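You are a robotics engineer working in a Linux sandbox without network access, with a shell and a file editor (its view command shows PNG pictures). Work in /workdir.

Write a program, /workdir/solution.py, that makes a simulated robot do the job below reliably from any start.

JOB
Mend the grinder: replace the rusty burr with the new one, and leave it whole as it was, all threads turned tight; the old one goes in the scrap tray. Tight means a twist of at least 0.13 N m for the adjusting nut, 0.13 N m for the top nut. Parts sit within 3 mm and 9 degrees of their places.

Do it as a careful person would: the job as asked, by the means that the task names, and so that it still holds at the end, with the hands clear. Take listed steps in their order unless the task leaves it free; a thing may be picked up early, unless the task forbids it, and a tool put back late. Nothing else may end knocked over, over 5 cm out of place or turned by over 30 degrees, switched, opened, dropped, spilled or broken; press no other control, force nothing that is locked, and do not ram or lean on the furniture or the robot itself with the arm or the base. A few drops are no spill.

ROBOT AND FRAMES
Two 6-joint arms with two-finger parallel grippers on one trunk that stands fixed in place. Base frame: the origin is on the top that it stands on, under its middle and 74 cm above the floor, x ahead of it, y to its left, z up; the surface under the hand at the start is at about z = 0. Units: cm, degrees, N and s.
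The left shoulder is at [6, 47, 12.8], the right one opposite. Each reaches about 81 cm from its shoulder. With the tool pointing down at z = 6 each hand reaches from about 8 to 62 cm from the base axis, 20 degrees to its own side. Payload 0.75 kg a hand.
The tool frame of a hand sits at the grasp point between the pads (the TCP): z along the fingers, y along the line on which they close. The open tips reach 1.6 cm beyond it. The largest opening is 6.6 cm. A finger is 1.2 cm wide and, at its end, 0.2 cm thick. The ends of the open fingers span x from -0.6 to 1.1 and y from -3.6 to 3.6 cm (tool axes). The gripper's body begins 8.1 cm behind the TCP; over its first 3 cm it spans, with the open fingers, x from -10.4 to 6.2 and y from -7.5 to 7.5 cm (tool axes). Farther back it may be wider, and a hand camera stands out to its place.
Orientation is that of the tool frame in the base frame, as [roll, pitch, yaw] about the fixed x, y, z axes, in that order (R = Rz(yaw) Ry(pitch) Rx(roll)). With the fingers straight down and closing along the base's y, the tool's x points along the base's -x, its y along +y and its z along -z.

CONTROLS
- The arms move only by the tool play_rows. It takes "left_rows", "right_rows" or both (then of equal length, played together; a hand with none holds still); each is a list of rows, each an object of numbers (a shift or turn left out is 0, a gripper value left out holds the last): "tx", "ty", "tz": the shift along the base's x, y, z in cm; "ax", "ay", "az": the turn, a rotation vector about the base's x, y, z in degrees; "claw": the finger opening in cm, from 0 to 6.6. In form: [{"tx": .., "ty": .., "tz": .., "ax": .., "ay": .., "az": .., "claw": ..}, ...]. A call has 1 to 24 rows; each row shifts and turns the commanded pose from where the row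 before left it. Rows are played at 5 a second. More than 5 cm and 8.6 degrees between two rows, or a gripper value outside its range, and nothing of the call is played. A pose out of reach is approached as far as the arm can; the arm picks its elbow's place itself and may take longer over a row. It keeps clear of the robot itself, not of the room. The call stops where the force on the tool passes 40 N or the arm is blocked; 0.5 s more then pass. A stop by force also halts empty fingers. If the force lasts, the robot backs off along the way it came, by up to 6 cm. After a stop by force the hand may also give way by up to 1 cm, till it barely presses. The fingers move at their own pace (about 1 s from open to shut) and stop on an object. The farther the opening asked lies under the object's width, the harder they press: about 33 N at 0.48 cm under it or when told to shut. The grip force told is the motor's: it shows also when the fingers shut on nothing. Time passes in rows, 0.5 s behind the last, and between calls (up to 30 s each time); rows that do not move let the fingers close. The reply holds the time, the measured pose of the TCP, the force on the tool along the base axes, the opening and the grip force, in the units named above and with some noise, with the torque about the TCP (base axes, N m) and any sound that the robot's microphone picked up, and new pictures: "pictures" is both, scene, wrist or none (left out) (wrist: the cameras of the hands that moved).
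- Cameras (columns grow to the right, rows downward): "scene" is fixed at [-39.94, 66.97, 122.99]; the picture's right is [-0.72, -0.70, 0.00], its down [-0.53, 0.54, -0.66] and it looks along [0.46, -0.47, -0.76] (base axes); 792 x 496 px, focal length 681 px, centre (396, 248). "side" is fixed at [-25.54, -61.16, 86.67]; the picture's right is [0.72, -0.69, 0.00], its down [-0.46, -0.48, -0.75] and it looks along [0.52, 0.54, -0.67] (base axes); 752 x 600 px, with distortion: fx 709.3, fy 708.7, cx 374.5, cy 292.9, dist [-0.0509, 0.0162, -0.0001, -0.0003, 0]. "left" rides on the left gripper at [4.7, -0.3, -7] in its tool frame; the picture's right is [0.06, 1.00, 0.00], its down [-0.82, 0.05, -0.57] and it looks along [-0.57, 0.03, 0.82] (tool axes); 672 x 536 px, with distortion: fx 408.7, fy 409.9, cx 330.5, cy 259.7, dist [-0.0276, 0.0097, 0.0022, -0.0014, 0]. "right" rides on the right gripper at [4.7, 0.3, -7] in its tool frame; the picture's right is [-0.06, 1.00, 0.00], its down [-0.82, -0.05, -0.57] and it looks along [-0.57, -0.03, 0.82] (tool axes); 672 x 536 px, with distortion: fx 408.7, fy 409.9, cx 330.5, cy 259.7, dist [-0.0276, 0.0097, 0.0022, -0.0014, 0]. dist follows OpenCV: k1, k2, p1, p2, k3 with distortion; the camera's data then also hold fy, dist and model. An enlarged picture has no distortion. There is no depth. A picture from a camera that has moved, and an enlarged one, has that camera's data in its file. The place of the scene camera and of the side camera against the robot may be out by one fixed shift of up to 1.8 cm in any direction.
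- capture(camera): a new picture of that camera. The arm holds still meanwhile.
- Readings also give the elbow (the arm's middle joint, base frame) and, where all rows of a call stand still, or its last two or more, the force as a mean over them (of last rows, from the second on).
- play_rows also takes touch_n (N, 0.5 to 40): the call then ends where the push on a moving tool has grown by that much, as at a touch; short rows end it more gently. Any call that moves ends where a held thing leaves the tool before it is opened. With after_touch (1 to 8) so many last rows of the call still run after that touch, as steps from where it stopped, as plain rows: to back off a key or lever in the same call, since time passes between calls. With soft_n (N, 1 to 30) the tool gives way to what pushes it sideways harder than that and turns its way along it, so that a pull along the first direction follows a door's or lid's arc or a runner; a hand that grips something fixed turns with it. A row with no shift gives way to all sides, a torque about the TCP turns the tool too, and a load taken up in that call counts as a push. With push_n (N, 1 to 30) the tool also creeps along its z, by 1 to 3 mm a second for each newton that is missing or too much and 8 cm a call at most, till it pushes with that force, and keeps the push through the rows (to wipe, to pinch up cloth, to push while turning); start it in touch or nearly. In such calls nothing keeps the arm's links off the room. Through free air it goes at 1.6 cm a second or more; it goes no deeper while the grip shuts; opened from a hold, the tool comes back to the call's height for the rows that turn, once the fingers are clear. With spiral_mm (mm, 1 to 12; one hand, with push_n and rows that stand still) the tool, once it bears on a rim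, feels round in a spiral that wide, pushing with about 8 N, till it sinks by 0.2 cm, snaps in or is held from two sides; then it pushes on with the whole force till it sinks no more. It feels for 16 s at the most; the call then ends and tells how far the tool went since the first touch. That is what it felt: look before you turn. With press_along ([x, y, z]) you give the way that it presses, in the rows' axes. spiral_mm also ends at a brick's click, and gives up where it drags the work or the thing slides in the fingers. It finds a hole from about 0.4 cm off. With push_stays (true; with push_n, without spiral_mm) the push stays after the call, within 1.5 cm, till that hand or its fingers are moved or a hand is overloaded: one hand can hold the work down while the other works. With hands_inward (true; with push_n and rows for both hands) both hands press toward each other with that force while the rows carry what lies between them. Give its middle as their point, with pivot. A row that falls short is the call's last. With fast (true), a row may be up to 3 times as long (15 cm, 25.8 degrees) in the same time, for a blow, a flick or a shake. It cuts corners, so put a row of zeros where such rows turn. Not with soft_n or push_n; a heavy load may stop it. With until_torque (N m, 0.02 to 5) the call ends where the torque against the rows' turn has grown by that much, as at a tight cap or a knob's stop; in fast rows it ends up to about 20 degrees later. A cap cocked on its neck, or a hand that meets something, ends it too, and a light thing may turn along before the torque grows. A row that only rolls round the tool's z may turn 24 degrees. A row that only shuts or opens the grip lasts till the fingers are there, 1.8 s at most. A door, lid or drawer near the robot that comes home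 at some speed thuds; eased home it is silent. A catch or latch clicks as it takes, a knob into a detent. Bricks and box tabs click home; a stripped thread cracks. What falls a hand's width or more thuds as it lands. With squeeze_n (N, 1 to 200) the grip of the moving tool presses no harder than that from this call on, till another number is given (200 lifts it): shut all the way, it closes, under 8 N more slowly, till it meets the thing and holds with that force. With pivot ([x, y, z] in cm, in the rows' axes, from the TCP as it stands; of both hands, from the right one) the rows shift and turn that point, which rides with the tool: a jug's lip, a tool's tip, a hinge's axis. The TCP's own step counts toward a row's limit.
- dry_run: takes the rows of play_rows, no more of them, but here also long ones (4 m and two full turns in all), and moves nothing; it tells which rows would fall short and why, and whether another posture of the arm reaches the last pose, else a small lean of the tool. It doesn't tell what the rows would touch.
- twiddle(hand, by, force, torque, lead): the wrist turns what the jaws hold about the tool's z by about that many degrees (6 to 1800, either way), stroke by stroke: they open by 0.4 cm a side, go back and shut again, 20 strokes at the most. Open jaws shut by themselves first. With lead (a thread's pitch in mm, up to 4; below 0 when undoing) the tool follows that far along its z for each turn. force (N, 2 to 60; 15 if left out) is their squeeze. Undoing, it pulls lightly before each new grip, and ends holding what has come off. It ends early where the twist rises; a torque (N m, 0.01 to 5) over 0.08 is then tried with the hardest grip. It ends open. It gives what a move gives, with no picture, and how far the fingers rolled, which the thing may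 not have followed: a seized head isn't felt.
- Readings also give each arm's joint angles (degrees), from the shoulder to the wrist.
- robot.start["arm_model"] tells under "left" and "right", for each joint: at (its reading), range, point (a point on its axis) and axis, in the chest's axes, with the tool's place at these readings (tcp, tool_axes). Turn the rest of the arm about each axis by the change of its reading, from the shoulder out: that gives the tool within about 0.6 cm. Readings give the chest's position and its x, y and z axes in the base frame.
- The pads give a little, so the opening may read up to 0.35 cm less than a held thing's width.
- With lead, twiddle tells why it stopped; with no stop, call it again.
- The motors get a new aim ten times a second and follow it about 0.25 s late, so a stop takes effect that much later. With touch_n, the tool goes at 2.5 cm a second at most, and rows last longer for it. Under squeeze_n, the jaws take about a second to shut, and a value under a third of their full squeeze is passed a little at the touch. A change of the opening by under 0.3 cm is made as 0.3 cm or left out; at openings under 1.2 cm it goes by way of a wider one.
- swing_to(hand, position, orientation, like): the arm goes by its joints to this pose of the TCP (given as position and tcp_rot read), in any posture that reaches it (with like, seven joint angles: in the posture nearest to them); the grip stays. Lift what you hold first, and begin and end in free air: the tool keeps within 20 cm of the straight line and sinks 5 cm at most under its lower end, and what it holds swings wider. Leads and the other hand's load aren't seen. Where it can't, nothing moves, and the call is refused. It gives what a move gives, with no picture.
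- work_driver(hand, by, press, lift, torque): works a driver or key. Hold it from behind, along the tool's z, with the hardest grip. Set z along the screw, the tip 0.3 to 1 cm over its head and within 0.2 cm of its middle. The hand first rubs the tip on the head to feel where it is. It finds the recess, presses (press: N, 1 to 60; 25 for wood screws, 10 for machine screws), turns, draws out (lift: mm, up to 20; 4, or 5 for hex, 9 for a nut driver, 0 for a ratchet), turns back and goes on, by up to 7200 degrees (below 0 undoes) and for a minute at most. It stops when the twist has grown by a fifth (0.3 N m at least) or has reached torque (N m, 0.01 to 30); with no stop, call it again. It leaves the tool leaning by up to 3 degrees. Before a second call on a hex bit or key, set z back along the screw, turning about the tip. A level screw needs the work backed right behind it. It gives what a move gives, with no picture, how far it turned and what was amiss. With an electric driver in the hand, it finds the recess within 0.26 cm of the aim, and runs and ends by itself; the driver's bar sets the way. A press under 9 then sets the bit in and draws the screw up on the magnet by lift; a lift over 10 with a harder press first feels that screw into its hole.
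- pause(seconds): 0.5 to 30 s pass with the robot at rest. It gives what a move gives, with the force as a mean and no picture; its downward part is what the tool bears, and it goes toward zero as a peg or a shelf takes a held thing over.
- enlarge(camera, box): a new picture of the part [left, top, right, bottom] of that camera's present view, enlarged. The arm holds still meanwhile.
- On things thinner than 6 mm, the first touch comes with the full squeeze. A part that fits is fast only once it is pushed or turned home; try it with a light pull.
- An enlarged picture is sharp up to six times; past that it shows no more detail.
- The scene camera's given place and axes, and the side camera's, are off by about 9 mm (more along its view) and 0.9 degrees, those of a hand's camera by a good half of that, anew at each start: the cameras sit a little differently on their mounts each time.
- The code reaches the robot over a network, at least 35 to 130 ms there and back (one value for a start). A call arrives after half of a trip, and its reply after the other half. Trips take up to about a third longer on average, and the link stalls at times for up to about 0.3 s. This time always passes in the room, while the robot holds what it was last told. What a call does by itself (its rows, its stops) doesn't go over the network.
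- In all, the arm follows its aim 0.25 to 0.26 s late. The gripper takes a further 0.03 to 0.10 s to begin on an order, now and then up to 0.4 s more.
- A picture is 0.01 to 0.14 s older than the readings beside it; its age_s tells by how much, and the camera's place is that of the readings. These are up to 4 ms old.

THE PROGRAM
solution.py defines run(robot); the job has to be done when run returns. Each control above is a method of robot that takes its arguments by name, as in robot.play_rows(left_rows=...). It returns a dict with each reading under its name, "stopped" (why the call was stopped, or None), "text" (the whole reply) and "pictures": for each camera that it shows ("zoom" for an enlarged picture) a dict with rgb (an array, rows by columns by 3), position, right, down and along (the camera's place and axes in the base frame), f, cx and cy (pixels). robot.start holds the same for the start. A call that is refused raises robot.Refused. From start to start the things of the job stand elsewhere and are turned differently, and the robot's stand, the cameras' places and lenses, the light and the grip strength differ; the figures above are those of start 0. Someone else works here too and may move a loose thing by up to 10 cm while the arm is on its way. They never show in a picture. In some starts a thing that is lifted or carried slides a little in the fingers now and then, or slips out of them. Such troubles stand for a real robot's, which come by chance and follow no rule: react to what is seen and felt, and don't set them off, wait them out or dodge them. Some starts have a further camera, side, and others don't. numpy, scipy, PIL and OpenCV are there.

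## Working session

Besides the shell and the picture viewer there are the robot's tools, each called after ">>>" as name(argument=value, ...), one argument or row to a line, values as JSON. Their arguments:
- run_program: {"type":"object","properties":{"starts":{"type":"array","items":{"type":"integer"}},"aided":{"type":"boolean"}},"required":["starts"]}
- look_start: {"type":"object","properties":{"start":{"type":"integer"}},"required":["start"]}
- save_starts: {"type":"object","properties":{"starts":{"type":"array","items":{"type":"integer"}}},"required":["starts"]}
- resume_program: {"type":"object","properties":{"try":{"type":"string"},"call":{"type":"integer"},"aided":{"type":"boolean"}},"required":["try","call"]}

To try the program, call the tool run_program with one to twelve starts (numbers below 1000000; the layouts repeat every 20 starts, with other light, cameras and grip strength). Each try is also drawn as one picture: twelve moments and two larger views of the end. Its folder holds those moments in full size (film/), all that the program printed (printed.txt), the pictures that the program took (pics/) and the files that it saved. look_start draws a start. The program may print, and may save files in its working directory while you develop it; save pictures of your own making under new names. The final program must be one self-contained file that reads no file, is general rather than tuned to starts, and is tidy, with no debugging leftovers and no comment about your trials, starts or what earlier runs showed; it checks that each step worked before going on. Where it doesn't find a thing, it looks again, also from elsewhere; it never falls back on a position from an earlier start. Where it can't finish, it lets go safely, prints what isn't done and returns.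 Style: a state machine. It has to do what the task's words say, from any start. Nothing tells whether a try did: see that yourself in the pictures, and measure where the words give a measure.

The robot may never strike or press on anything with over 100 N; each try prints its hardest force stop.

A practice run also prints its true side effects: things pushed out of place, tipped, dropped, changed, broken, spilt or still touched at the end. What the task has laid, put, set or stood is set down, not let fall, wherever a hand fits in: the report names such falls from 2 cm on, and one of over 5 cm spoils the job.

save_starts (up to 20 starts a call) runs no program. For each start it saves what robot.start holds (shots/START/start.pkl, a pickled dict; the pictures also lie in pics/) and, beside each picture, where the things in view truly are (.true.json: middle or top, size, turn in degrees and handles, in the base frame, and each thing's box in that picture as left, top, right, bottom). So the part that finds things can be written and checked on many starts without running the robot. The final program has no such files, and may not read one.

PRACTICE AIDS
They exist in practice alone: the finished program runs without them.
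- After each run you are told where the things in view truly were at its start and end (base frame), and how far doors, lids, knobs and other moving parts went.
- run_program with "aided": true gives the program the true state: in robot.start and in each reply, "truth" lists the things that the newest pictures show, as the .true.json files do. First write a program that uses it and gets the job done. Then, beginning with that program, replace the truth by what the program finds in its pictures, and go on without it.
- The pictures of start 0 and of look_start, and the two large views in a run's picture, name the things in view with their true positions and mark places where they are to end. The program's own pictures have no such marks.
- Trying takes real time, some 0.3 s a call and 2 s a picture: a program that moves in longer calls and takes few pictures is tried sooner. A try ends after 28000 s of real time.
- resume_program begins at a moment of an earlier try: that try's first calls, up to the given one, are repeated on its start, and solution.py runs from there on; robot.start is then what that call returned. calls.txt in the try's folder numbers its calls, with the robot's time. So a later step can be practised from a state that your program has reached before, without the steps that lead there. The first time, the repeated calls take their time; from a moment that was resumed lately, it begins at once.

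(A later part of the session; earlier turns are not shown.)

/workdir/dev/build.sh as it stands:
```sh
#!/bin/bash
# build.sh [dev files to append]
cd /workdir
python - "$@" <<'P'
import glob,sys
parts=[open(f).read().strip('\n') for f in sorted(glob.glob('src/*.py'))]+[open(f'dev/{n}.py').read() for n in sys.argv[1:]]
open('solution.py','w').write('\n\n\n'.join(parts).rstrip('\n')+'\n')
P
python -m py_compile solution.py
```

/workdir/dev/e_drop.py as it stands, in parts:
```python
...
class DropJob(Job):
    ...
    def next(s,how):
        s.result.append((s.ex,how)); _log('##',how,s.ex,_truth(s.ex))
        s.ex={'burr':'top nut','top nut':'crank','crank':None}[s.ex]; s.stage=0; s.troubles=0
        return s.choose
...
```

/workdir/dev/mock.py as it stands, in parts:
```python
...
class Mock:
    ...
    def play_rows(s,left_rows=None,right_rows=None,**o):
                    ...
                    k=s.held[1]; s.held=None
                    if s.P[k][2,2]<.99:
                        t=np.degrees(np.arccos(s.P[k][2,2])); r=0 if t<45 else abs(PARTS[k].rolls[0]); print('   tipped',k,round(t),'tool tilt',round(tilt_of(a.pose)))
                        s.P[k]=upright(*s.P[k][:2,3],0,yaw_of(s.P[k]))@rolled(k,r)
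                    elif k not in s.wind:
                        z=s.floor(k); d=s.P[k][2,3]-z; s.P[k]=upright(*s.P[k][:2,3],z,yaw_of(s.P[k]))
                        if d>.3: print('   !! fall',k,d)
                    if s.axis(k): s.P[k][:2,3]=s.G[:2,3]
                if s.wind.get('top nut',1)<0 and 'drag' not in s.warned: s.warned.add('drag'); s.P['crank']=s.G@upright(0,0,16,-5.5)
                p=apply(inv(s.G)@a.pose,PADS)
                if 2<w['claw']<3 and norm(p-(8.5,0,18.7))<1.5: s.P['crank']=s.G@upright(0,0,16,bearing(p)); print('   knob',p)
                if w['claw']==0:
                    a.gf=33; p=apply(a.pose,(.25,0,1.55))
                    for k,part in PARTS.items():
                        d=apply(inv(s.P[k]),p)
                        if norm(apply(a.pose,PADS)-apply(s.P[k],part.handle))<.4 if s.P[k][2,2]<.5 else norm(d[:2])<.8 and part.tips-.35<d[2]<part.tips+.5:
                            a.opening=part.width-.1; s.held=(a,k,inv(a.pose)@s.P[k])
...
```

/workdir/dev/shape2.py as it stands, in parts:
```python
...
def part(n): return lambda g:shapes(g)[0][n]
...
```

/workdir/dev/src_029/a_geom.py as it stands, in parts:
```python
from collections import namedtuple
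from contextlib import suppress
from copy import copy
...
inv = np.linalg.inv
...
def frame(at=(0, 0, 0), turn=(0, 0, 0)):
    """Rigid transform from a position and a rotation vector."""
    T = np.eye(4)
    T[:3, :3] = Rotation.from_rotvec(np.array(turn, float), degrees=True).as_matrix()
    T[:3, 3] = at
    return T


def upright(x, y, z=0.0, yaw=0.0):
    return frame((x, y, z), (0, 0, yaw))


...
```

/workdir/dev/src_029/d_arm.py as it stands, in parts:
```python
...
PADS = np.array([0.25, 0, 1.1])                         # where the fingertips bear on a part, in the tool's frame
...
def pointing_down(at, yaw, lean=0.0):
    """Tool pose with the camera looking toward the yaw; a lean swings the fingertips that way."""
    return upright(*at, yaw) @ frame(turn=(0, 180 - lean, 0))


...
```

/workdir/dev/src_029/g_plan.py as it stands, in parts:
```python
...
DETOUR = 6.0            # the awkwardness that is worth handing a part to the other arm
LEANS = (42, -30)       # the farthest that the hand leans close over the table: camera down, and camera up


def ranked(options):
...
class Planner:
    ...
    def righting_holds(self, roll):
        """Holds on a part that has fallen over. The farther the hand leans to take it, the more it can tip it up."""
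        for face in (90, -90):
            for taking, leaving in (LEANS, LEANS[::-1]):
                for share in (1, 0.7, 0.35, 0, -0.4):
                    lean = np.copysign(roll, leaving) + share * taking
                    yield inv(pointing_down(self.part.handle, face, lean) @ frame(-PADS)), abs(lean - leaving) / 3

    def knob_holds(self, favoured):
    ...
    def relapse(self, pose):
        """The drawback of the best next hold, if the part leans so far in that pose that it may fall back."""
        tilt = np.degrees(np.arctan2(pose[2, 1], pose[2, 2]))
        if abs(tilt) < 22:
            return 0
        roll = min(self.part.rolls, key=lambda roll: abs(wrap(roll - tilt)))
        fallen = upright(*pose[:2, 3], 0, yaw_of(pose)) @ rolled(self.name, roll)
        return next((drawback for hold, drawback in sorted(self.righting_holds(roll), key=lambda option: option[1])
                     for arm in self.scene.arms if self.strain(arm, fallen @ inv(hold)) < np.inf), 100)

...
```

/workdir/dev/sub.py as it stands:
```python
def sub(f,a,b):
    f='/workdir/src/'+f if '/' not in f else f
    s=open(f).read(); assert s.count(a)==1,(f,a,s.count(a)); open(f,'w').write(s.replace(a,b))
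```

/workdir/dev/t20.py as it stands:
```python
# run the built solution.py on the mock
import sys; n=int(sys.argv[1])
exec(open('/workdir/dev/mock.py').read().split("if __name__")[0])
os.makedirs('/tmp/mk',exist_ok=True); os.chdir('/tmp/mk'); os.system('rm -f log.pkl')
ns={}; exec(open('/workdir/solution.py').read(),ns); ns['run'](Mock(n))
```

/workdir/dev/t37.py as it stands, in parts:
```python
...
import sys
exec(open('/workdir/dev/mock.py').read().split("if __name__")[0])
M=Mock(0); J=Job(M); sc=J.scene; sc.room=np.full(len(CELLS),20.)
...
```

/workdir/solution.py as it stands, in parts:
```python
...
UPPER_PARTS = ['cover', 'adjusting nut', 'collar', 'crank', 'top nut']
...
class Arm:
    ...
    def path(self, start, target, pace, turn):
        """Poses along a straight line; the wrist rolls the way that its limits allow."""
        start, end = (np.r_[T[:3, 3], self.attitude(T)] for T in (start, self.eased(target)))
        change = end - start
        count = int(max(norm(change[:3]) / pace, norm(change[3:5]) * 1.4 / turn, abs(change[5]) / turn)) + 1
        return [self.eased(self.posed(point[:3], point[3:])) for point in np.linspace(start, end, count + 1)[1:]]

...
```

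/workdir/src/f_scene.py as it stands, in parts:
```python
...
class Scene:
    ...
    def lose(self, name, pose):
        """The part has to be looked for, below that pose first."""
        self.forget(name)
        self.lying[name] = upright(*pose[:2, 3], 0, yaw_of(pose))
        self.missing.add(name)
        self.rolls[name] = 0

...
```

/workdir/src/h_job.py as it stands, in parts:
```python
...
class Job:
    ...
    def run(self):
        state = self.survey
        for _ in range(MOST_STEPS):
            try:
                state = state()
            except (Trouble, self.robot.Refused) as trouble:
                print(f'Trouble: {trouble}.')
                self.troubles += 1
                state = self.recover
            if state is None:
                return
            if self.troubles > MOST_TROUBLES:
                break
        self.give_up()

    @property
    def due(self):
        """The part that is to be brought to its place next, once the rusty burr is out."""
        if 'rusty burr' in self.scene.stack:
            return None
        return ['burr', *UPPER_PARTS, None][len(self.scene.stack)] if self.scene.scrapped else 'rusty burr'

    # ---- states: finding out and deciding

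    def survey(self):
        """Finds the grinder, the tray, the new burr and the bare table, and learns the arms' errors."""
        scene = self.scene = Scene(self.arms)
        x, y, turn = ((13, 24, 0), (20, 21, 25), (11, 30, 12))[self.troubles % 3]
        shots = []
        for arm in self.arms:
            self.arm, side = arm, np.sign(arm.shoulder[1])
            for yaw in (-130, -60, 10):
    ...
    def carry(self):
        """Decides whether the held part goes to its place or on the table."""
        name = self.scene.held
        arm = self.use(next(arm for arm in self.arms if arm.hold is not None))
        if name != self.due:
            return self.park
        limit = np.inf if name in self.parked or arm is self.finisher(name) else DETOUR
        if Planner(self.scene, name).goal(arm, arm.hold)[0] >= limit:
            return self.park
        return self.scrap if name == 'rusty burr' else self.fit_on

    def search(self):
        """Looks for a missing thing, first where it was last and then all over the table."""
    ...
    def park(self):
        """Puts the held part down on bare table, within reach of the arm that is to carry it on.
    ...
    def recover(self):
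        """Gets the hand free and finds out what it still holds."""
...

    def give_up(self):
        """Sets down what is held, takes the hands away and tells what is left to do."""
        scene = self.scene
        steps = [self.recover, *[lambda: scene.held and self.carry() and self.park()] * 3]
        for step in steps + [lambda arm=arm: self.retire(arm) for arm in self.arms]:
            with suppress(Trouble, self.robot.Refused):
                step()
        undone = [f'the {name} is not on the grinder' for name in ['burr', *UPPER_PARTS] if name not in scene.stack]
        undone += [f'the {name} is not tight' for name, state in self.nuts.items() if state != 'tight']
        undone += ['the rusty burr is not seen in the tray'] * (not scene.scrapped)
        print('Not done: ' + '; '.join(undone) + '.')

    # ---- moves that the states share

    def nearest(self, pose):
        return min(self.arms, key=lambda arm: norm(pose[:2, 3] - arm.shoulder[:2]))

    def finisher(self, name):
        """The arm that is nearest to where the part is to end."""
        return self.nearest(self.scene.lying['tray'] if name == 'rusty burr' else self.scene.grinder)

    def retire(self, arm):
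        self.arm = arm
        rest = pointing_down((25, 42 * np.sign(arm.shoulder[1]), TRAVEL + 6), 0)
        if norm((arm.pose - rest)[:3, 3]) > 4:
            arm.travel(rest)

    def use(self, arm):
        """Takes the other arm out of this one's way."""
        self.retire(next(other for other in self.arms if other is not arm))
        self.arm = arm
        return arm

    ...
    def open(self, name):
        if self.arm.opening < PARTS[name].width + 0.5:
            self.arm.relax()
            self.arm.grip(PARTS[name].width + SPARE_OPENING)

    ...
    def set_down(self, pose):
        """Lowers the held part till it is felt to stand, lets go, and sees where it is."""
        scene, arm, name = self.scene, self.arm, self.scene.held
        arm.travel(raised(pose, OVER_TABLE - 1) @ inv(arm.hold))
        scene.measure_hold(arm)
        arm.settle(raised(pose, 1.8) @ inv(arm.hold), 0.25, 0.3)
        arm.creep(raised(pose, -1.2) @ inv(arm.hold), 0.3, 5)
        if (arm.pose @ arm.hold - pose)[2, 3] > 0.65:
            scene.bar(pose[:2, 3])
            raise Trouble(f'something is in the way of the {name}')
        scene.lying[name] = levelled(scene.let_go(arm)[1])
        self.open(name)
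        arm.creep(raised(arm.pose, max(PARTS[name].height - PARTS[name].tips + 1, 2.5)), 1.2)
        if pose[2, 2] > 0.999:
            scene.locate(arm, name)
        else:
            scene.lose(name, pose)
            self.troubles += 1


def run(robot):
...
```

```bash
cd /workdir && cat > /tmp/p5.py <<'E'
import sys; sys.path.insert(0,'/workdir/dev')
from sub import sub
sub('a_geom.py','from collections import namedtuple\n','''"""Mends a hand grinder: swaps its rusty burr for the new one and builds it up again, with both nuts tight.

Things are found by fitting their outlines in the pictures of the hands' cameras. The grinder also serves as the
target from which the errors of the arms' readings are learnt. Job, at the end of the file, is the state machine:

    survey -> choose -> unscrew, lift_off, park                 till the rusty burr is out
                     -> scrap                                   the rusty burr
                     -> pick_up, fit_on, screw_on               till the grinder is whole
                     -> check_crank, slacken, straighten        till the crank stands as it did
                     -> inspect -> finish
    any trouble -> recover -> take_stock -> choose -> search    and give_up after too many
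"""
from collections import namedtuple
''')
sub('h_job.py','''            except (Trouble, self.robot.Refused) as trouble:
''','''            except Exception as trouble:    # whatever it is, the hand has to be got free
''')
s=open('/workdir/src/h_job.py').read()
a=s.index('    def give_up(self):'); b=s.index('    # ---- moves that the states share')
sub('h_job.py',s[a:b],'''    def give_up(self):
        """Sets down what is held, takes the hands away and tells what is left to do."""
        scene = self.scene
        for _ in range(3):
            with suppress(Exception):
                self.recover()
                if scene.held:
                    self.use(self.holder)
                    self.park()
                break
        for arm in self.arms:
            with suppress(Exception):
                self.retire(arm)
        undone = [f'the {name} is not on the grinder' for name in ['burr', *UPPER_PARTS] if name not in scene.stack]
        undone += [f'the {name} is not tight' for name, state in self.nuts.items() if state != 'tight']
        undone += ['the rusty burr is not seen in the tray'] * (not scene.scrapped)
        print('Not done: ' + '; '.join(undone or ['the last look over the work']) + '.')

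''')
sub('h_job.py','''        name = self.scene.held
        arm = self.use(next(arm for arm in self.arms if arm.hold is not None))
''','''        name, arm = self.scene.held, self.use(self.holder)
''')
sub('h_job.py','''    # ---- states: finding out and deciding
''','''    @property
    def holder(self):
        return next(arm for arm in self.arms if arm.hold is not None)

    # ---- states: finding out and deciding
''')
E
python /tmp/p5.py && bash dev/build.sh && awk 'length>120' solution.py; python -m pyflakes solution.py 2>&1 | head; wc -l solution.py; python - <<'E'
import re,ast
s=open('/workdir/solution.py').read()
names={n.name for n in ast.walk(ast.parse(s)) if isinstance(n,(ast.FunctionDef,ast.ClassDef))}|set(re.findall(r'^([A-Z_]+)\b',s,re.M))
print('used once:',[n for n in names if len(re.findall(r'\b'+n+r'\b',s))<2])
print([l for l in s.split('\n') if re.search(r'truth|trial|earlier|debug|open\(\'|run \d',l)])
E
(timeout 550 python dev/t20.py 6 > /tmp/a.txt 2>&1 & DROPS="{'top nut':90,'burr':98}" timeout 550 python dev/mock.py 14 > v/mock/14.txt 2>&1; wait); cat /tmp/a.txt; grep -v "^[a-z_]* *\(left\|right\) " v/mock/14.txt
```

```text
python3.13: No module named pyflakes
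1922 solution.py
used once: []
["        self.open('top nut')"]
   knob [ 8.45  0.55 18.8 ]
   knob [ 8.44  0.55 18.8 ]
   knob [ 8.44  0.54 18.79]
The grinder is whole with its new burr, both nuts are tight, and the rusty burr is in the tray.
   dropped top nut [ 7.8  29.38]
Trouble: the left arm did not get through (left the tool).
   dropped burr [36.85 -1.2 ]
Trouble: the left arm did not get through (left the tool).
   !! leaflet 1 [37.31 -0.19  2.56] t=544
   tipped burr 68 tool tilt 42
Trouble: the burr is not where it was.
   tipped burr 46 tool tilt 42
   tipped burr 46 tool tilt 42
   tipped burr 46 tool tilt 42
   tipped burr 46 tool tilt 42
   tipped burr 46 tool tilt 42
   tipped burr 46 tool tilt 42
   tipped burr 46 tool tilt 42
   tipped burr 46 tool tilt 42
   tipped burr 46 tool tilt 42
   tipped burr 46 tool tilt 42
   tipped burr 46 tool tilt 42
   tipped burr 46 tool tilt 42
   tipped burr 46 tool tilt 42
   tipped burr 46 tool tilt 42
   tipped burr 46 tool tilt 42
   tipped burr 46 tool tilt 42
   tipped burr 46 tool tilt 42
Not done: the burr is not on the grinder; the cover is not on the grinder; the adjusting nut is not on the grinder; the collar is not on the grinder; the crank is not on the grinder; the top nut is not on the grinder; the adjusting nut is not tight; the top nut is not tight.
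END calls 1181 pics 173 sim 1339 real 338 troubles 21 {}
```

```bash
cd /workdir && grep -A12 "dropped burr" v/mock/14.txt | cut -c1-100; grep "burr" v/mock/14.txt | tail -14 | cut -c1-100; grep -A12 "pick_up.*top" v/mock/14.txt | head
```

```text
   dropped burr [36.85 -1.2 ]
fit_on    left  burr          t= 511 cpu= 0.1 [36.09 -2.81  1.74] roll 68 tilt 12
Trouble: the left arm did not get through (left the tool).
recover   left  burr          t= 512 cpu= 0.0 [36.09 -2.81  1.74] roll 68 tilt 12
take_stock left  None          t= 514 cpu= 0.1  roll 75 tilt 0
search    right None          t= 528 cpu=20.0  roll 1 tilt 0
   !! leaflet 1 [37.31 -0.19  2.56] t=544
pick_up   right burr          t= 547 cpu= 3.4 [36.09 -2.81  4.73] roll 11 tilt 12
   tipped burr 68 tool tilt 42
park      right burr          t= 563 cpu= 2.6 [32.1  -4.37  1.74] roll 79 tilt 42
search    left  None          t= 572 cpu= 5.0  roll 72 tilt 17
pick_up   left  None          t= 580 cpu=30.6  roll -81 tilt 42
Trouble: the burr is not where it was.
park      right burr          t=1149 cpu= 3.0 [32.09 -3.73  1.74] roll 77 tilt 42
pick_up   right burr          t=1178 cpu= 3.0 [32.09 -3.73  4.73] roll 28 tilt 10
   tipped burr 46 tool tilt 42
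park      right burr          t=1191 cpu= 3.0 [32.08 -3.73  1.74] roll 77 tilt 42
pick_up   right burr          t=1221 cpu= 2.8 [32.07 -3.73  4.73] roll 28 tilt 10
   tipped burr 46 tool tilt 42
park      right burr          t=1234 cpu= 3.2 [32.07 -3.73  1.74] roll 77 tilt 42
pick_up   right burr          t=1264 cpu= 3.0 [32.07 -3.72  4.73] roll 28 tilt 10
   tipped burr 46 tool tilt 42
park      right burr          t=1277 cpu= 3.3 [32.07 -3.73  1.74] roll 77 tilt 42
pick_up   right burr          t=1307 cpu= 2.8 [32.07 -3.72  4.73] roll 28 tilt 10
   tipped burr 46 tool tilt 42
park      right burr          t=1319 cpu= 2.9 [32.09 -3.73  1.74] roll 77 tilt 42
Not done: the burr is not on the grinder; the cover is not on the grinder; the adjusting nut is not 
```

```bash
cd /workdir && cat > /tmp/p6.py <<'E'
import sys; sys.path.insert(0,'/workdir/dev')
from sub import sub
sub('g_plan.py','''                    yield inv(pointing_down(self.part.handle, face, lean) @ frame(-PADS)), abs(lean - leaving) / 3
''','''                    tilt = abs(lean - leaving)
                    tool = pointing_down(self.part.handle, face, lean) @ frame(-PADS)
                    yield inv(tool), tilt / 3 + 3 * (tilt > TOPPLING)
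''')
sub('g_plan.py','''LEANS = (42, -30)       # the farthest that the hand leans close over the table: camera down, and camera up
''','''LEANS = (42, -30)       # the farthest that the hand leans close over the table: camera down, and camera up
TOPPLING = 28           # a part that is let go with more tilt than this may fall back on its side
''')
sub('g_plan.py',"if abs(tilt) < 22:","if abs(tilt) < TOPPLING:")
sub('h_job.py','''            scene.lose(name, pose)
            self.troubles += 1
''','''            scene.lose(name, pose)
            scene.mishaps.append(arm.pose)      # should it fall back, it is tipped up elsewhere next
            self.troubles += 1
''')
sub('/workdir/dev/mock.py',"if s.wind.get('top nut',1)<0 and 'drag' not in s.warned: s.warned.add('drag'); s.P['crank']=s.G@upright(0,0,16,-5.5)",
"if s.wind.get('top nut',1)<0 and 'drag' not in s.warned: s.warned.add('drag'); s.P['crank']=s.P['crank']@upright(0,0,0,-4.5)\n                if s.wind.get('top nut',1)>0: s.warned.discard('drag')")
E
python /tmp/p6.py; cp v/mock14_3.png v/a.png 2>/dev/null; ls v/mock14*
```

```text
v/mock14_0.png
v/mock14_1.png
v/mock14_10.png
v/mock14_11.png
v/mock14_12.png
v/mock14_13.png
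v/mock14_14.png
v/mock14_15.png
v/mock14_16.png
v/mock14_17.png
v/mock14_18.png
v/mock14_19.png
v/mock14_2.png
v/mock14_20.png
v/mock14_3.png
v/mock14_4.png
v/mock14_5.png
v/mock14_6.png
v/mock14_7.png
v/mock14_8.png
v/mock14_9.png
```

View /workdir/v/a.png

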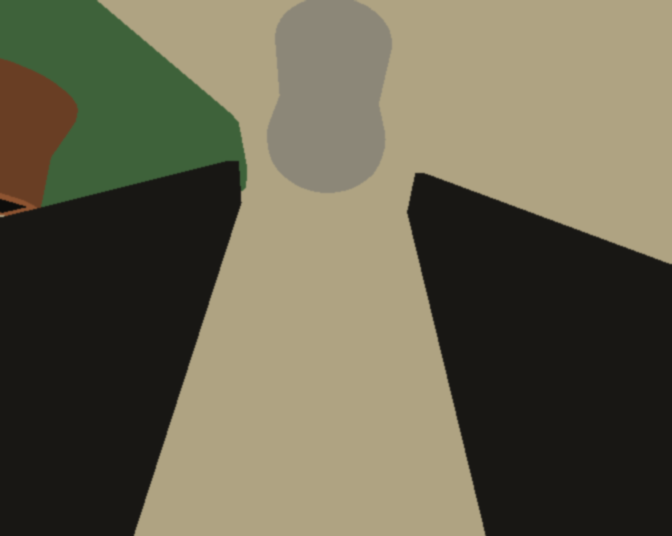

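```bash
cd /workdir && rm -f v/mock*_*.png && bash dev/build.sh rec trace && DROPS="{'top nut':90,'burr':98}" timeout 570 python dev/t20.py 14; grep -n "spot burr\|spot top\|Trouble" /tmp/mk/log.txt | cut -c1-150 | head -50
```

```text
   dropped top nut [ 7.8  29.38]
Trouble: the left arm did not get through (left the tool).
   dropped burr [36.85 -1.2 ]
Trouble: the left arm did not get through (left the tool).
   !! leaflet 1 [37.31 -0.19  2.56] t=544
   tipped burr 68 tool tilt 42
Trouble: the burr is not where it was.
   tipped burr 46 tool tilt 42
   tipped burr 26 tool tilt 42
   tipped top nut 18 tool tilt 42
   knob [ 8.46  0.55 18.76]
The grinder is whole with its new burr, both nuts are tight, and the rusty burr is in the tray.
17:  40   52   spot burr r36 1.0 roll None [ 8.2  -1.8   0.02] y17 t0.0 d[-11.8   -1.8    0.02  16.63]  1.00/32
72: 118  163 -- park left Trouble('the left arm did not get through (left the tool)') grinder [ 21.69  15.18 -53.06]  
91: 138  180   spot top nut r4 0.75 roll 0 [ 7.53 29.47 -0.02] y-54 t0.0 d[-19.84  -2.78  -0.02  -0.75]  0.75/44
265: 491  501   spot burr r2 1.0 roll None [ 8.03 -1.63  0.17] y14 t0.0 d[-0.11  0.21  0.15 -2.74]  1.00/142
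268: 496  504   spot burr r2 1.0 roll None [ 8.04 -1.63  0.14] y14 t0.0 d[ 0.01  0.   -0.03  0.13]  1.00/168
274: 503  511 -- fit_on left Trouble('the left arm did not get through (left the tool)') grinder [ 21.62  15.32 -53.14]  
283: 516  525   spot burr r4 0 roll 0 [ 7.93 -1.78  0.  ] y14 t0.0 d[0. 0. 0. 0.]  0.22/63
285: 521  528   spot burr r4 0 roll 0 [ 7.93 -1.78  0.  ] y14 t0.0 d[0. 0. 0. 0.]  -
286: 522  528   spot burr r4 0 roll 0 [ 7.93 -1.78  0.  ] y14 t0.0 d[0. 0. 0. 0.]  0.26/64
287: 523  528   spot burr r4 0.7967741935483871 roll 98 [36.53 -1.08  0.17] y155 t0.0 d[ 27.92  -6.25   0.17 140.57]  0.80/86
292: 531  541   spot burr r2 0.7972972972972973 roll 98 [36.71 -0.86 -0.02] y155 t0.0 d[-0.07 -0.29 -0.19  0.16]  0.80/146
295: 536  543   spot burr r2 0.784037558685446 roll 98 [36.73 -0.84 -0.07] y155 t0.0 d[-0.01 -0.02 -0.05  0.07]  0.78/183
314: 567  572   spot burr r4 1.0 roll 98 [31.73 -2.6   0.13] y179 t0.0 d[ 0.26  0.46  0.13 -0.63]  1.00/65
318: 572  580   spot burr r2 0 roll 98 [31.73 -2.6   0.13] y179 t0.0 d[0. 0. 0. 0.]  0.39/159
319: 572  580   spot burr r12 0 roll 98 [31.73 -2.6   0.13] y179 t0.0 d[0. 0. 0. 0.]  0.39/159
320: 572  580 -- pick_up left Trouble('the burr is not where it was') grinder [ 21.62  15.33 -53.19]  
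330: 604  609   spot burr r4 1.0 roll 98 [31.89 -2.39  0.11] y179 t0.0 d[-0.16 -1.99  0.11  0.04]  1.00/63
334: 609  616   spot burr r2 1.0 roll 98 [31.93 -2.3  -0.03] y180 t0.0 d[-0.04 -0.09 -0.13  0.25]  1.00/102
337: 615  620   spot burr r2 1.0 roll 98 [31.94 -2.28 -0.07] y180 t0.0 d[-0.   -0.01 -0.05 -0.01]  1.00/135
351: 640  646   spot burr r4 1.0 roll 98 [10.93 -9.35  0.16] y135 t0.0 d[-0.2   0.19  0.16  0.01]  1.00/65
355: 645  654   spot burr r2 1.0 roll 98 [11.02 -9.23  0.02] y135 t0.0 d[ 0.02 -0.15 -0.14  0.27]  1.00/96
358: 650  656   spot burr r2 1.0 roll 98 [11.01 -9.22 -0.04] y135 t0.0 d[ 0.01 -0.   -0.06 -0.02]  1.00/129
377: 683  688   spot burr r4 1.0 roll 0 [35.07 -0.95  0.23] y135 t0.0 d[-0.01  0.59  0.23 -0.06]  1.00/99
381: 688  695   spot burr r2 1.0 roll 0 [35.15 -0.95  0.17] y135 t0.0 d[-0.07 -0.06 -0.06 -0.12]  1.00/140
384: 694  698   spot burr r2 1.0 roll 0 [35.16 -0.96  0.12] y135 t0.0 d[-0.    0.   -0.05 -0.12]  1.00/171
530:1112 1049   spot top nut r2 1.0 roll 90 [ 7.66 29.68  0.01] y-88 t0.0 d[ -0.09   0.24   0.03 -34.61]  1.00/55
534:1118 1058   spot top nut r2 1.0 roll 90 [ 7.78 29.66  0.04] y-89 t0.0 d[ 0.03  0.12  0.03 -0.19]  1.00/49
537:1124 1061   spot top nut r2 1.0 roll 90 [ 7.78 29.69 -0.01] y-88 t0.0 d[-0.03 -0.   -0.05  0.19]  1.00/74
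551:1149 1088   spot top nut r4 1.0 roll 0 [ 4.09 15.37  0.15] y0 t0.0 d[ 0.07 -0.34  0.15  0.36]  1.00/40
555:1154 1095   spot top nut r2 1.0 roll 0 [ 4.01 15.47  0.1 ] y-1 t0.0 d[-0.07  0.09 -0.05 -0.73]  1.00/54
558:1160 1099   spot top nut r2 1.0 roll 0 [ 4.03 15.46  0.04] y1 t0.0 d[ 0.02 -0.01 -0.05  1.73]  1.00/76
```

```bash
cd /workdir && bash dev/build.sh && rm -rf dev/src_030 && cp -r src dev/src_030 && cp solution.py dev/sol_030.py; grep -c "_log\|Rec" solution.py; tail -5 solution.py
```

```text
1
            self.troubles += 1


def run(robot):
    Job(robot).run()
```

>>> run_program(
  starts=[500,501,503,504,505,508,510,512,513,514,516,518],
)

```text
start 500: the program ran to its end; ended at 1653 s after 1527 calls; force stops 0; side effects: none; picture: runs/030_start500/film.png
truly, at the start (base frame, cm): grinder middle [15.9, 7.7, 9.3], turned -92.0 degrees; burr middle [11.8, -3.3, 1.8], turned 29.0 degrees; hopper cover middle [16.2, 7.6, 12.2], turned -92.0 degrees; locking collar middle [16.2, 7.6, 15.5], turned -92.0 degrees; grinder crank middle [16.0, 3.4, 17.9], turned -92.0 degrees; adjusting nut middle [16.2, 7.6, 14.6], turned -92.0 degrees; top nut middle [16.2, 7.6, 18.4], turned -92.0 degrees; boxmill scrap top [14.9, -13.3, 0.4], turned -94.0 degrees; leaflet middle [35.8, 32.9, 13.3], turned -87.0 degrees
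truly, at the end (base frame, cm): grinder middle [16.2, 8.0, 9.3], turned -88.0 degrees; burr middle [16.5, 8.0, 10.0], turned 93.0 degrees; hopper cover middle [16.6, 7.9, 12.2], turned -86.0 degrees; locking collar middle [16.5, 8.0, 15.5], turned -89.0 degrees; grinder crank middle [16.6, 3.8, 17.9], turned -88.0 degrees; adjusting nut middle [16.5, 8.0, 14.6], turned -74.0 degrees; top nut middle [16.5, 8.0, 18.4], turned -135.0 degrees; rusty burr middle [14.9, -12.9, 2.2], turned 60.0 degrees; boxmill scrap top [14.9, -13.3, 0.4], turned -93.0 degrees; leaflet middle [35.8, 32.9, 13.3], turned -87.0 degrees; scrap tray middle [14.9, -13.3, 1.1], turned -93.0 degrees
Trouble: the rusty burr is not where it was.
The grinder is whole with its new burr, both nuts are tight, and the rusty burr is in the tray.

start 501: the program ran to its end; ended at 1602 s after 1514 calls; force stops 0; side effects: none; picture: runs/030_start501/film.png
truly, at the start (base frame, cm): grinder middle [29.5, 10.5, 9.3], turned -43.0 degrees; burr middle [33.4, -6.4, 1.8], turned -171.0 degrees; hopper cover middle [29.7, 10.7, 12.2], turned -43.0 degrees; locking collar middle [29.7, 10.7, 15.5], turned -43.0 degrees; grinder crank middle [32.8, 7.8, 17.9], turned -43.0 degrees; adjusting nut middle [29.7, 10.7, 14.6], turned -43.0 degrees; top nut middle [29.7, 10.7, 18.4], turned -43.0 degrees; boxmill scrap top [35.0, -20.0, 0.4], turned -90.0 degrees; scrap tray middle [35.0, -20.0, 1.1], turned -90.0 degrees; leaflet middle [55.3, 27.4, 13.3], turned -100.0 degrees
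truly, at the end (base frame, cm): grinder middle [29.1, 10.5, 9.3], turned -46.0 degrees; burr middle [29.3, 10.7, 10.0], turned -136.0 degrees; hopper cover middle [29.3, 10.7, 12.2], turned -45.0 degrees; locking collar middle [29.3, 10.7, 15.5], turned -47.0 degrees; grinder crank middle [32.2, 7.6, 17.9], turned -46.0 degrees; adjusting nut middle [29.3, 10.7, 14.6], turned -57.0 degrees; top nut middle [29.3, 10.7, 18.4], turned -55.0 degrees; rusty burr middle [34.8, -20.2, 2.2], turned -90.0 degrees; boxmill scrap top [35.0, -20.0, 0.4], turned -90.0 degrees; scrap tray middle [35.0, -20.0, 1.1], turned -90.0 degrees; leaflet middle [55.3, 27.4, 13.3], turned -100.0 degrees
The grinder is whole with its new burr, both nuts are tight, and the rusty burr is in the tray.

start 503: the program ran to its end; ended at 1494 s after 1505 calls; force stops 0; side effects: none; picture: runs/030_start503/film.png
truly, at the start (base frame, cm): grinder middle [27.2, 11.2, 9.3], turned -105.0 degrees; burr middle [12.9, -10.0, 1.8], turned -121.0 degrees; hopper cover middle [27.5, 11.1, 12.2], turned -105.0 degrees; locking collar middle [27.5, 11.1, 15.5], turned -105.0 degrees; grinder crank middle [26.4, 7.0, 17.9], turned -105.0 degrees; adjusting nut middle [27.5, 11.1, 14.6], turned -105.0 degrees; top nut middle [27.5, 11.1, 18.4], turned -105.0 degrees; boxmill scrap top [30.6, -9.0, 0.4], turned -120.0 degrees; leaflet middle [53.7, 23.5, 13.3], turned -108.0 degrees; scrap tray middle [30.6, -9.0, 1.1], turned -120.0 degrees
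truly, at the end (base frame, cm): grinder middle [27.3, 11.3, 9.3], turned -104.0 degrees; burr middle [27.6, 11.3, 10.0], turned -104.0 degrees; hopper cover middle [27.6, 11.3, 12.2], turned -103.0 degrees; locking collar middle [27.6, 11.3, 15.5], turned -105.0 degrees; grinder crank middle [26.5, 7.2, 17.9], turned -104.0 degrees; adjusting nut middle [27.6, 11.3, 14.6], turned -111.0 degrees; top nut middle [27.6, 11.3, 18.4], turned -119.0 degrees; rusty burr middle [30.7, -9.0, 2.2], turned -152.0 degrees; boxmill scrap top [30.6, -9.0, 0.4], turned -120.0 degrees; leaflet middle [53.7, 23.5, 13.3], turned -108.0 degrees
Trouble: the cover does not come off.
Trouble: the left arm did not get through (stopped in row 6 (left hand): the torque grew by the amount asked; the commanded pose is now the measured one).
The grinder is whole with its new burr, both nuts are tight, and the rusty burr is in the tray.

start 504: the program ran to its end; ended at 1498 s after 1510 calls; force stops 0; side effects: none; picture: runs/030_start504/film.png
truly, at the start (base frame, cm): grinder middle [21.2, 11.1, 9.3], turned -152.0 degrees; burr middle [9.1, -4.2, 1.8], turned -40.0 degrees; hopper cover middle [21.3, 10.9, 12.2], turned -152.0 degrees; locking collar middle [21.3, 10.9, 15.5], turned -152.0 degrees; grinder crank middle [17.5, 8.9, 17.9], turned -152.0 degrees; adjusting nut middle [21.3, 10.9, 14.6], turned -152.0 degrees; top nut middle [21.3, 10.9, 18.4], turned -152.0 degrees; boxmill scrap top [16.9, -16.1, 0.4], turned -171.0 degrees; leaflet middle [47.9, 35.2, 13.3], turned -97.0 degrees
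truly, at the end (base frame, cm): grinder middle [21.3, 11.2, 9.3], turned -151.0 degrees; burr middle [21.4, 10.9, 10.0], turned -62.0 degrees; hopper cover middle [21.4, 11.0, 12.2], turned -154.0 degrees; locking collar middle [21.4, 11.0, 15.5], turned -153.0 degrees; grinder crank middle [17.7, 8.9, 17.9], turned -151.0 degrees; adjusting nut middle [21.4, 11.0, 14.6], turned 174.0 degrees; top nut middle [21.4, 11.0, 18.4], turned 156.0 degrees; rusty burr middle [16.8, -15.4, 2.2], turned 121.0 degrees; boxmill scrap top [16.9, -16.1, 0.4], turned -171.0 degrees; leaflet middle [47.9, 35.2, 13.3], turned -97.0 degrees; scrap tray middle [16.9, -16.1, 1.1], turned -171.0 degrees
Trouble: the left arm did not get through (stopped in row 4 (left hand): the held thing left the tool; the commanded pose is now the measured one).
The grinder is whole with its new burr, both nuts are tight, and the rusty burr is in the tray.

start 505: the program ran to its end; ended at 1460 s after 1438 calls; force stops 0; side effects: none; picture: runs/030_start505/film.png
truly, at the start (base frame, cm): grinder middle [21.6, 11.5, 9.3], turned -104.0 degrees; burr middle [17.2, -12.3, 1.8], turned 40.0 degrees; hopper cover middle [21.9, 11.5, 12.2], turned -104.0 degrees; locking collar middle [21.9, 11.5, 15.5], turned -104.0 degrees; grinder crank middle [20.9, 7.4, 17.9], turned -104.0 degrees; adjusting nut middle [21.9, 11.5, 14.6], turned -104.0 degrees; top nut middle [21.9, 11.5, 18.4], turned -104.0 degrees; boxmill scrap top [27.9, -11.3, 0.4], turned -88.0 degrees; leaflet middle [52.0, 25.3, 13.3], turned -98.0 degrees
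truly, at the end (base frame, cm): grinder middle [21.9, 11.7, 9.3], turned -102.0 degrees; burr middle [22.2, 11.7, 10.0], turned 78.0 degrees; hopper cover middle [22.1, 11.7, 12.2], turned -101.0 degrees; locking collar middle [22.2, 11.6, 15.5], turned -103.0 degrees; grinder crank middle [21.3, 7.5, 17.9], turned -102.0 degrees; adjusting nut middle [22.2, 11.6, 14.6], turned -115.0 degrees; top nut middle [22.2, 11.6, 18.4], turned -120.0 degrees; rusty burr middle [28.0, -11.4, 2.2], turned -179.0 degrees; boxmill scrap top [27.9, -11.3, 0.4], turned -89.0 degrees; leaflet middle [52.0, 25.3, 13.3], turned -98.0 degrees; scrap tray middle [27.9, -11.3, 1.1], turned -89.0 degrees
Trouble: the left arm did not get through (stopped in row 4 (left hand): the torque grew by the amount asked; the commanded pose is now the measured one).
The grinder is whole with its new burr, both nuts are tight, and the rusty burr is in the tray.

start 508: the program ran to its end; ended at 1558 s after 1610 calls; force stops 0; side effects: none; picture: runs/030_start508/film.png
truly, at the start (base frame, cm): grinder middle [34.2, -3.6, 9.3], turned -94.0 degrees; burr middle [24.2, -15.9, 1.8], turned 143.0 degrees; hopper cover middle [34.5, -3.6, 12.2], turned -94.0 degrees; locking collar middle [34.5, -3.6, 15.5], turned -94.0 degrees; grinder crank middle [34.2, -7.8, 17.9], turned -94.0 degrees; adjusting nut middle [34.5, -3.6, 14.6], turned -94.0 degrees; top nut middle [34.5, -3.6, 18.4], turned -94.0 degrees; boxmill scrap top [35.0, -20.0, 0.4], turned -90.0 degrees; scrap tray middle [35.0, -20.0, 1.1], turned -90.0 degrees; leaflet middle [56.6, 40.6, 13.3], turned -81.0 degrees
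truly, at the end (base frame, cm): grinder middle [33.8, -3.1, 9.3], turned -100.0 degrees; burr middle [34.1, -3.2, 10.0], turned 170.0 degrees; hopper cover middle [34.1, -3.3, 12.2], turned -101.0 degrees; locking collar middle [34.1, -3.2, 15.5], turned 76.0 degrees; grinder crank middle [33.3, -7.3, 17.9], turned -100.0 degrees; adjusting nut middle [34.1, -3.2, 14.6], turned -92.0 degrees; top nut middle [34.1, -3.2, 18.4], turned -123.0 degrees; rusty burr middle [35.1, -20.2, 2.2], turned -121.0 degrees; boxmill scrap top [35.0, -20.0, 0.4], turned -90.0 degrees; leaflet middle [56.6, 40.6, 13.3], turned -81.0 degrees; scrap tray middle [35.0, -20.0, 1.1], turned -90.0 degrees
Trouble: the right arm did not get through (stopped in row 10 (right hand): the torque grew by the amount asked; the commanded pose is now the measured one).
The grinder is whole with its new burr, both nuts are tight, and the rusty burr is in the tray.

start 510: the program ran to its end; ended at 1782 s after 1682 calls; force stops 0; side effects: none; picture: runs/030_start510/film.png
truly, at the start (base frame, cm): grinder middle [30.7, 4.9, 9.3], turned -107.0 degrees; burr middle [21.2, -11.2, 1.8], turned 105.0 degrees; hopper cover middle [31.0, 4.9, 12.2], turned -107.0 degrees; locking collar middle [31.0, 4.9, 15.5], turned -107.0 degrees; grinder crank middle [29.8, 0.8, 17.9], turned -107.0 degrees; adjusting nut middle [31.0, 4.9, 14.6], turned -107.0 degrees; top nut middle [31.0, 4.9, 18.4], turned -107.0 degrees; boxmill scrap top [22.3, -23.0, 0.4], turned 65.0 degrees; scrap tray middle [22.3, -23.0, 1.1], turned 65.0 degrees; leaflet middle [56.5, 29.7, 13.3], turned -85.0 degrees
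truly, at the end (base frame, cm): grinder middle [31.2, 5.2, 9.3], turned -106.0 degrees; burr middle [31.4, 5.1, 10.0], turned 165.0 degrees; hopper cover middle [31.5, 5.1, 12.2], turned -111.0 degrees; locking collar middle [31.5, 5.1, 15.5], turned -108.0 degrees; grinder crank middle [30.3, 1.0, 17.9], turned -106.0 degrees; adjusting nut middle [31.5, 5.1, 14.6], turned -96.0 degrees; top nut middle [31.5, 5.1, 18.4], turned -131.0 degrees; rusty burr middle [22.4, -22.9, 2.2], turned -180.0 degrees; boxmill scrap top [22.3, -23.0, 0.4], turned 65.0 degrees; scrap tray middle [22.3, -23.0, 1.1], turned 65.0 degrees; leaflet middle [56.5, 29.7, 13.3], turned -85.0 degrees
Trouble: the left arm did not get through (stopped in row 6 (left hand): the held thing left the tool; the commanded pose is now the measured one).
Trouble: the left arm did not get through (stopped in row 4 (left hand): the held thing left the tool; the commanded pose is now the measured one).
Trouble: the left arm did not get through (stopped in row 4 (left hand): the torque grew by the amount asked; the commanded pose is now the measured one).
Trouble: the top nut is not to be seen on the shaft.
The grinder is whole with its new burr, both nuts are tight, and the rusty burr is in the tray.

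start 512: the program ran to its end; ended at 1373 s after 1417 calls; force stops 0; side effects: none; picture: runs/030_start512/film.png
truly, at the start (base frame, cm): grinder middle [16.8, 12.5, 9.3], turned -73.0 degrees; burr middle [15.3, -5.7, 1.8], turned 127.0 degrees; hopper cover middle [17.1, 12.6, 12.2], turned -73.0 degrees; locking collar middle [17.1, 12.6, 15.5], turned -73.0 degrees; grinder crank middle [18.3, 8.5, 17.9], turned -73.0 degrees; adjusting nut middle [17.1, 12.6, 14.6], turned -73.0 degrees; top nut middle [17.1, 12.6, 18.4], turned -73.0 degrees; boxmill scrap top [28.0, -11.8, 0.4], turned 70.0 degrees; leaflet middle [50.2, 23.9, 13.3], turned -99.0 degrees
truly, at the end (base frame, cm): grinder middle [16.8, 12.6, 9.3], turned -73.0 degrees; burr middle [17.1, 12.7, 10.0], turned 105.0 degrees; hopper cover middle [17.1, 12.7, 12.2], turned -83.0 degrees; locking collar middle [17.1, 12.7, 15.5], turned -77.0 degrees; grinder crank middle [18.4, 8.6, 17.9], turned -72.0 degrees; adjusting nut middle [17.1, 12.6, 14.6], turned 7.0 degrees; top nut middle [17.1, 12.6, 18.4], turned -84.0 degrees; rusty burr middle [28.0, -12.0, 2.2], turned -120.0 degrees; boxmill scrap top [28.0, -11.8, 0.4], turned 70.0 degrees; leaflet middle [50.2, 23.9, 13.3], turned -99.0 degrees; scrap tray middle [28.0, -11.8, 1.1], turned 70.0 degrees
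The grinder is whole with its new burr, both nuts are tight, and the rusty burr is in the tray.

start 513: the program ran to its end; ended at 1427 s after 1451 calls; force stops 0; side effects: none; picture: runs/030_start513/film.png
truly, at the start (base frame, cm): grinder middle [13.7, -11.7, 9.3], turned -82.0 degrees; burr middle [39.1, -13.9, 1.8], turned 168.0 degrees; hopper cover middle [14.0, -11.7, 12.2], turned -82.0 degrees; locking collar middle [14.0, -11.7, 15.5], turned -82.0 degrees; grinder crank middle [14.6, -15.9, 17.9], turned -82.0 degrees; adjusting nut middle [14.0, -11.7, 14.6], turned -82.0 degrees; top nut middle [14.0, -11.7, 18.4], turned -82.0 degrees; boxmill scrap top [29.1, -27.0, 0.4], turned -88.0 degrees; scrap tray middle [29.1, -27.0, 1.1], turned -88.0 degrees; leaflet middle [51.7, 21.3, 13.3], turned -78.0 degrees
truly, at the end (base frame, cm): grinder middle [13.6, -11.6, 9.3], turned -85.0 degrees; burr middle [13.9, -11.6, 10.0], turned -176.0 degrees; hopper cover middle [13.9, -11.5, 12.2], turned -89.0 degrees; locking collar middle [13.9, -11.6, 15.5], turned -88.0 degrees; grinder crank middle [14.2, -15.8, 17.9], turned -86.0 degrees; adjusting nut middle [13.9, -11.6, 14.6], turned -137.0 degrees; top nut middle [13.9, -11.6, 18.4], turned -81.0 degrees; rusty burr middle [29.2, -27.1, 2.2], turned -120.0 degrees; boxmill scrap top [29.1, -27.0, 0.4], turned -88.0 degrees; scrap tray middle [29.1, -27.0, 1.1], turned -88.0 degrees; leaflet middle [51.7, 21.3, 13.3], turned -78.0 degrees
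Trouble: the right arm did not get through (stopped in row 5 (right hand): the torque grew by the amount asked; the commanded pose is now the measured one).
The grinder is whole with its new burr, both nuts are tight, and the rusty burr is in the tray.

start 514: the program ran to its end; ended at 1361 s after 1357 calls; force stops 0; side effects: none; picture: runs/030_start514/film.png
truly, at the start (base frame, cm): grinder middle [21.7, 15.0, 9.3], turned -53.0 degrees; burr middle [8.3, -1.8, 1.8], turned 14.0 degrees; hopper cover middle [21.9, 15.2, 12.2], turned -53.0 degrees; locking collar middle [21.9, 15.2, 15.5], turned -53.0 degrees; grinder crank middle [24.5, 11.8, 17.9], turned -53.0 degrees; adjusting nut middle [21.9, 15.2, 14.6], turned -53.0 degrees; top nut middle [21.9, 15.2, 18.4], turned -53.0 degrees; boxmill scrap top [22.4, -4.9, 0.4], turned 117.0 degrees; leaflet middle [52.2, 25.6, 13.3], turned -100.0 degrees
truly, at the end (base frame, cm): grinder middle [22.2, 14.9, 9.3], turned -57.0 degrees; burr middle [22.5, 15.1, 10.0], turned -57.0 degrees; hopper cover middle [22.5, 15.0, 12.2], turned -58.0 degrees; locking collar middle [22.5, 15.0, 15.5], turned -59.0 degrees; grinder crank middle [24.7, 11.5, 17.9], turned -57.0 degrees; adjusting nut middle [22.5, 15.0, 14.5], turned -67.0 degrees; top nut middle [22.5, 15.0, 18.4], turned -72.0 degrees; rusty burr middle [23.1, -5.3, 2.2], turned -60.0 degrees; boxmill scrap top [22.4, -4.9, 0.4], turned 117.0 degrees; leaflet middle [52.2, 25.6, 13.3], turned -100.0 degrees
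The grinder is whole with its new burr, both nuts are tight, and the rusty burr is in the tray.

start 516: the program ran to its end; ended at 1506 s after 1522 calls; force stops 0; side effects: none; picture: runs/030_start516/film.png
truly, at the start (base frame, cm): grinder middle [17.4, 5.0, 9.3], turned -145.0 degrees; burr middle [14.6, -17.8, 1.8], turned 127.0 degrees; hopper cover middle [17.6, 4.7, 12.2], turned -145.0 degrees; locking collar middle [17.6, 4.7, 15.5], turned -145.0 degrees; grinder crank middle [14.1, 2.3, 17.9], turned -145.0 degrees; adjusting nut middle [17.6, 4.7, 14.6], turned -145.0 degrees; top nut middle [17.6, 4.7, 18.4], turned -145.0 degrees; boxmill scrap top [30.0, -20.0, 0.4], turned -90.0 degrees; scrap tray middle [30.0, -20.0, 1.1], turned -90.0 degrees; leaflet middle [59.3, 26.5, 13.3], turned -89.0 degrees
truly, at the end (base frame, cm): grinder middle [17.2, 5.0, 9.3], turned -149.0 degrees; burr middle [17.3, 4.8, 10.0], turned 120.0 degrees; hopper cover middle [17.4, 4.8, 12.2], turned -149.0 degrees; locking collar middle [17.4, 4.8, 15.5], turned -154.0 degrees; grinder crank middle [13.6, 2.7, 17.9], turned -151.0 degrees; adjusting nut middle [17.3, 4.8, 14.6], turned 159.0 degrees; top nut middle [17.3, 4.8, 18.4], turned -170.0 degrees; rusty burr middle [30.0, -19.7, 2.2], turned -151.0 degrees; boxmill scrap top [30.0, -20.0, 0.4], turned -90.0 degrees; scrap tray middle [30.0, -20.0, 1.1], turned -90.0 degrees; leaflet middle [59.3, 26.5, 13.3], turned -89.0 degrees
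Trouble: the left arm did not get through (stopped in row 4 (left hand): the held thing left the tool; the commanded pose is now the measured one).
The grinder is whole with its new burr, both nuts are tight, and the rusty burr is in the tray.

start 518: the program ran to its end; ended at 1554 s after 1475 calls; force stops 0; side effects: none; picture: runs/030_start518/film.png
truly, at the start (base frame, cm): grinder middle [30.6, 5.4, 9.3], turned -104.0 degrees; burr middle [9.9, -9.3, 1.8], turned 111.0 degrees; hopper cover middle [30.8, 5.3, 12.2], turned -104.0 degrees; locking collar middle [30.8, 5.3, 15.5], turned -104.0 degrees; grinder crank middle [29.8, 1.2, 17.9], turned -104.0 degrees; adjusting nut middle [30.8, 5.3, 14.6], turned -104.0 degrees; top nut middle [30.8, 5.3, 18.4], turned -104.0 degrees; boxmill scrap top [23.6, -13.8, 0.4], turned -1.0 degrees; scrap tray middle [23.6, -13.8, 1.1], turned -1.0 degrees; leaflet middle [54.9, 37.3, 13.3], turned -93.0 degrees
truly, at the end (base frame, cm): grinder middle [30.5, 5.4, 9.3], turned -104.0 degrees; burr middle [30.8, 5.3, 10.0], turned 166.0 degrees; hopper cover middle [30.8, 5.4, 12.2], turned -103.0 degrees; locking collar middle [30.8, 5.4, 15.5], turned -104.0 degrees; grinder crank middle [29.8, 1.3, 17.9], turned -104.0 degrees; adjusting nut middle [30.8, 5.4, 14.6], turned -122.0 degrees; top nut middle [30.8, 5.4, 18.4], turned -159.0 degrees; rusty burr middle [24.1, -14.2, 2.2], turned -151.0 degrees; boxmill scrap top [23.6, -13.8, 0.4], turned -1.0 degrees; leaflet middle [54.9, 37.3, 13.3], turned -93.0 degrees; scrap tray middle [23.6, -13.8, 1.1], turned -1.0 degrees
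The grinder is whole with its new burr, both nuts are tight, and the rusty burr is in the tray.
```

```bash
cd /workdir; sed -n 1,5p runs/030_start512/calls.txt | cut -c1-200; grep -n "pause" runs/030_start512/calls.txt | awk -F: '{printf "%s ",$1}'; ls runs/030_start512/pics | wc -l; ls runs/030_start512/pics | head -5; cat dev/pv.py
```

```text
1 5.5 s play_rows
2 6.8 s play_rows
3 7.6 s play_rows
4 7.6 s capture
5 10.6 s play_rows
927 928 929 1269 1270 1271 1274 1275 1276 1278 1279 1280 1282 1283 1284 1286 1287 1288 1290 1291 1292 1381 1382 1383 1385 1386 1387 1389 1390 1391 1393 1394 1395 1397 1398 1399 352
000_left.json
000_left.png
000_right.json
000_right.png
000_scene.json
# python dev/pv.py cols w run:n ...
import sys; sys.path.insert(0,'/workdir/dev')
from gm import *
ims=[];C={}
for a in sys.argv[3:]:
    run,n=a.split(':'); L=C.setdefault(run,None) or load('/workdir/runs/'+run); C[run]=L
    p=list(L[int(n)][3]['pictures'].values())[0]; ims.append(draw(View(pic(p)),None))
sheet(ims,int(sys.argv[1]),int(sys.argv[2]))
```

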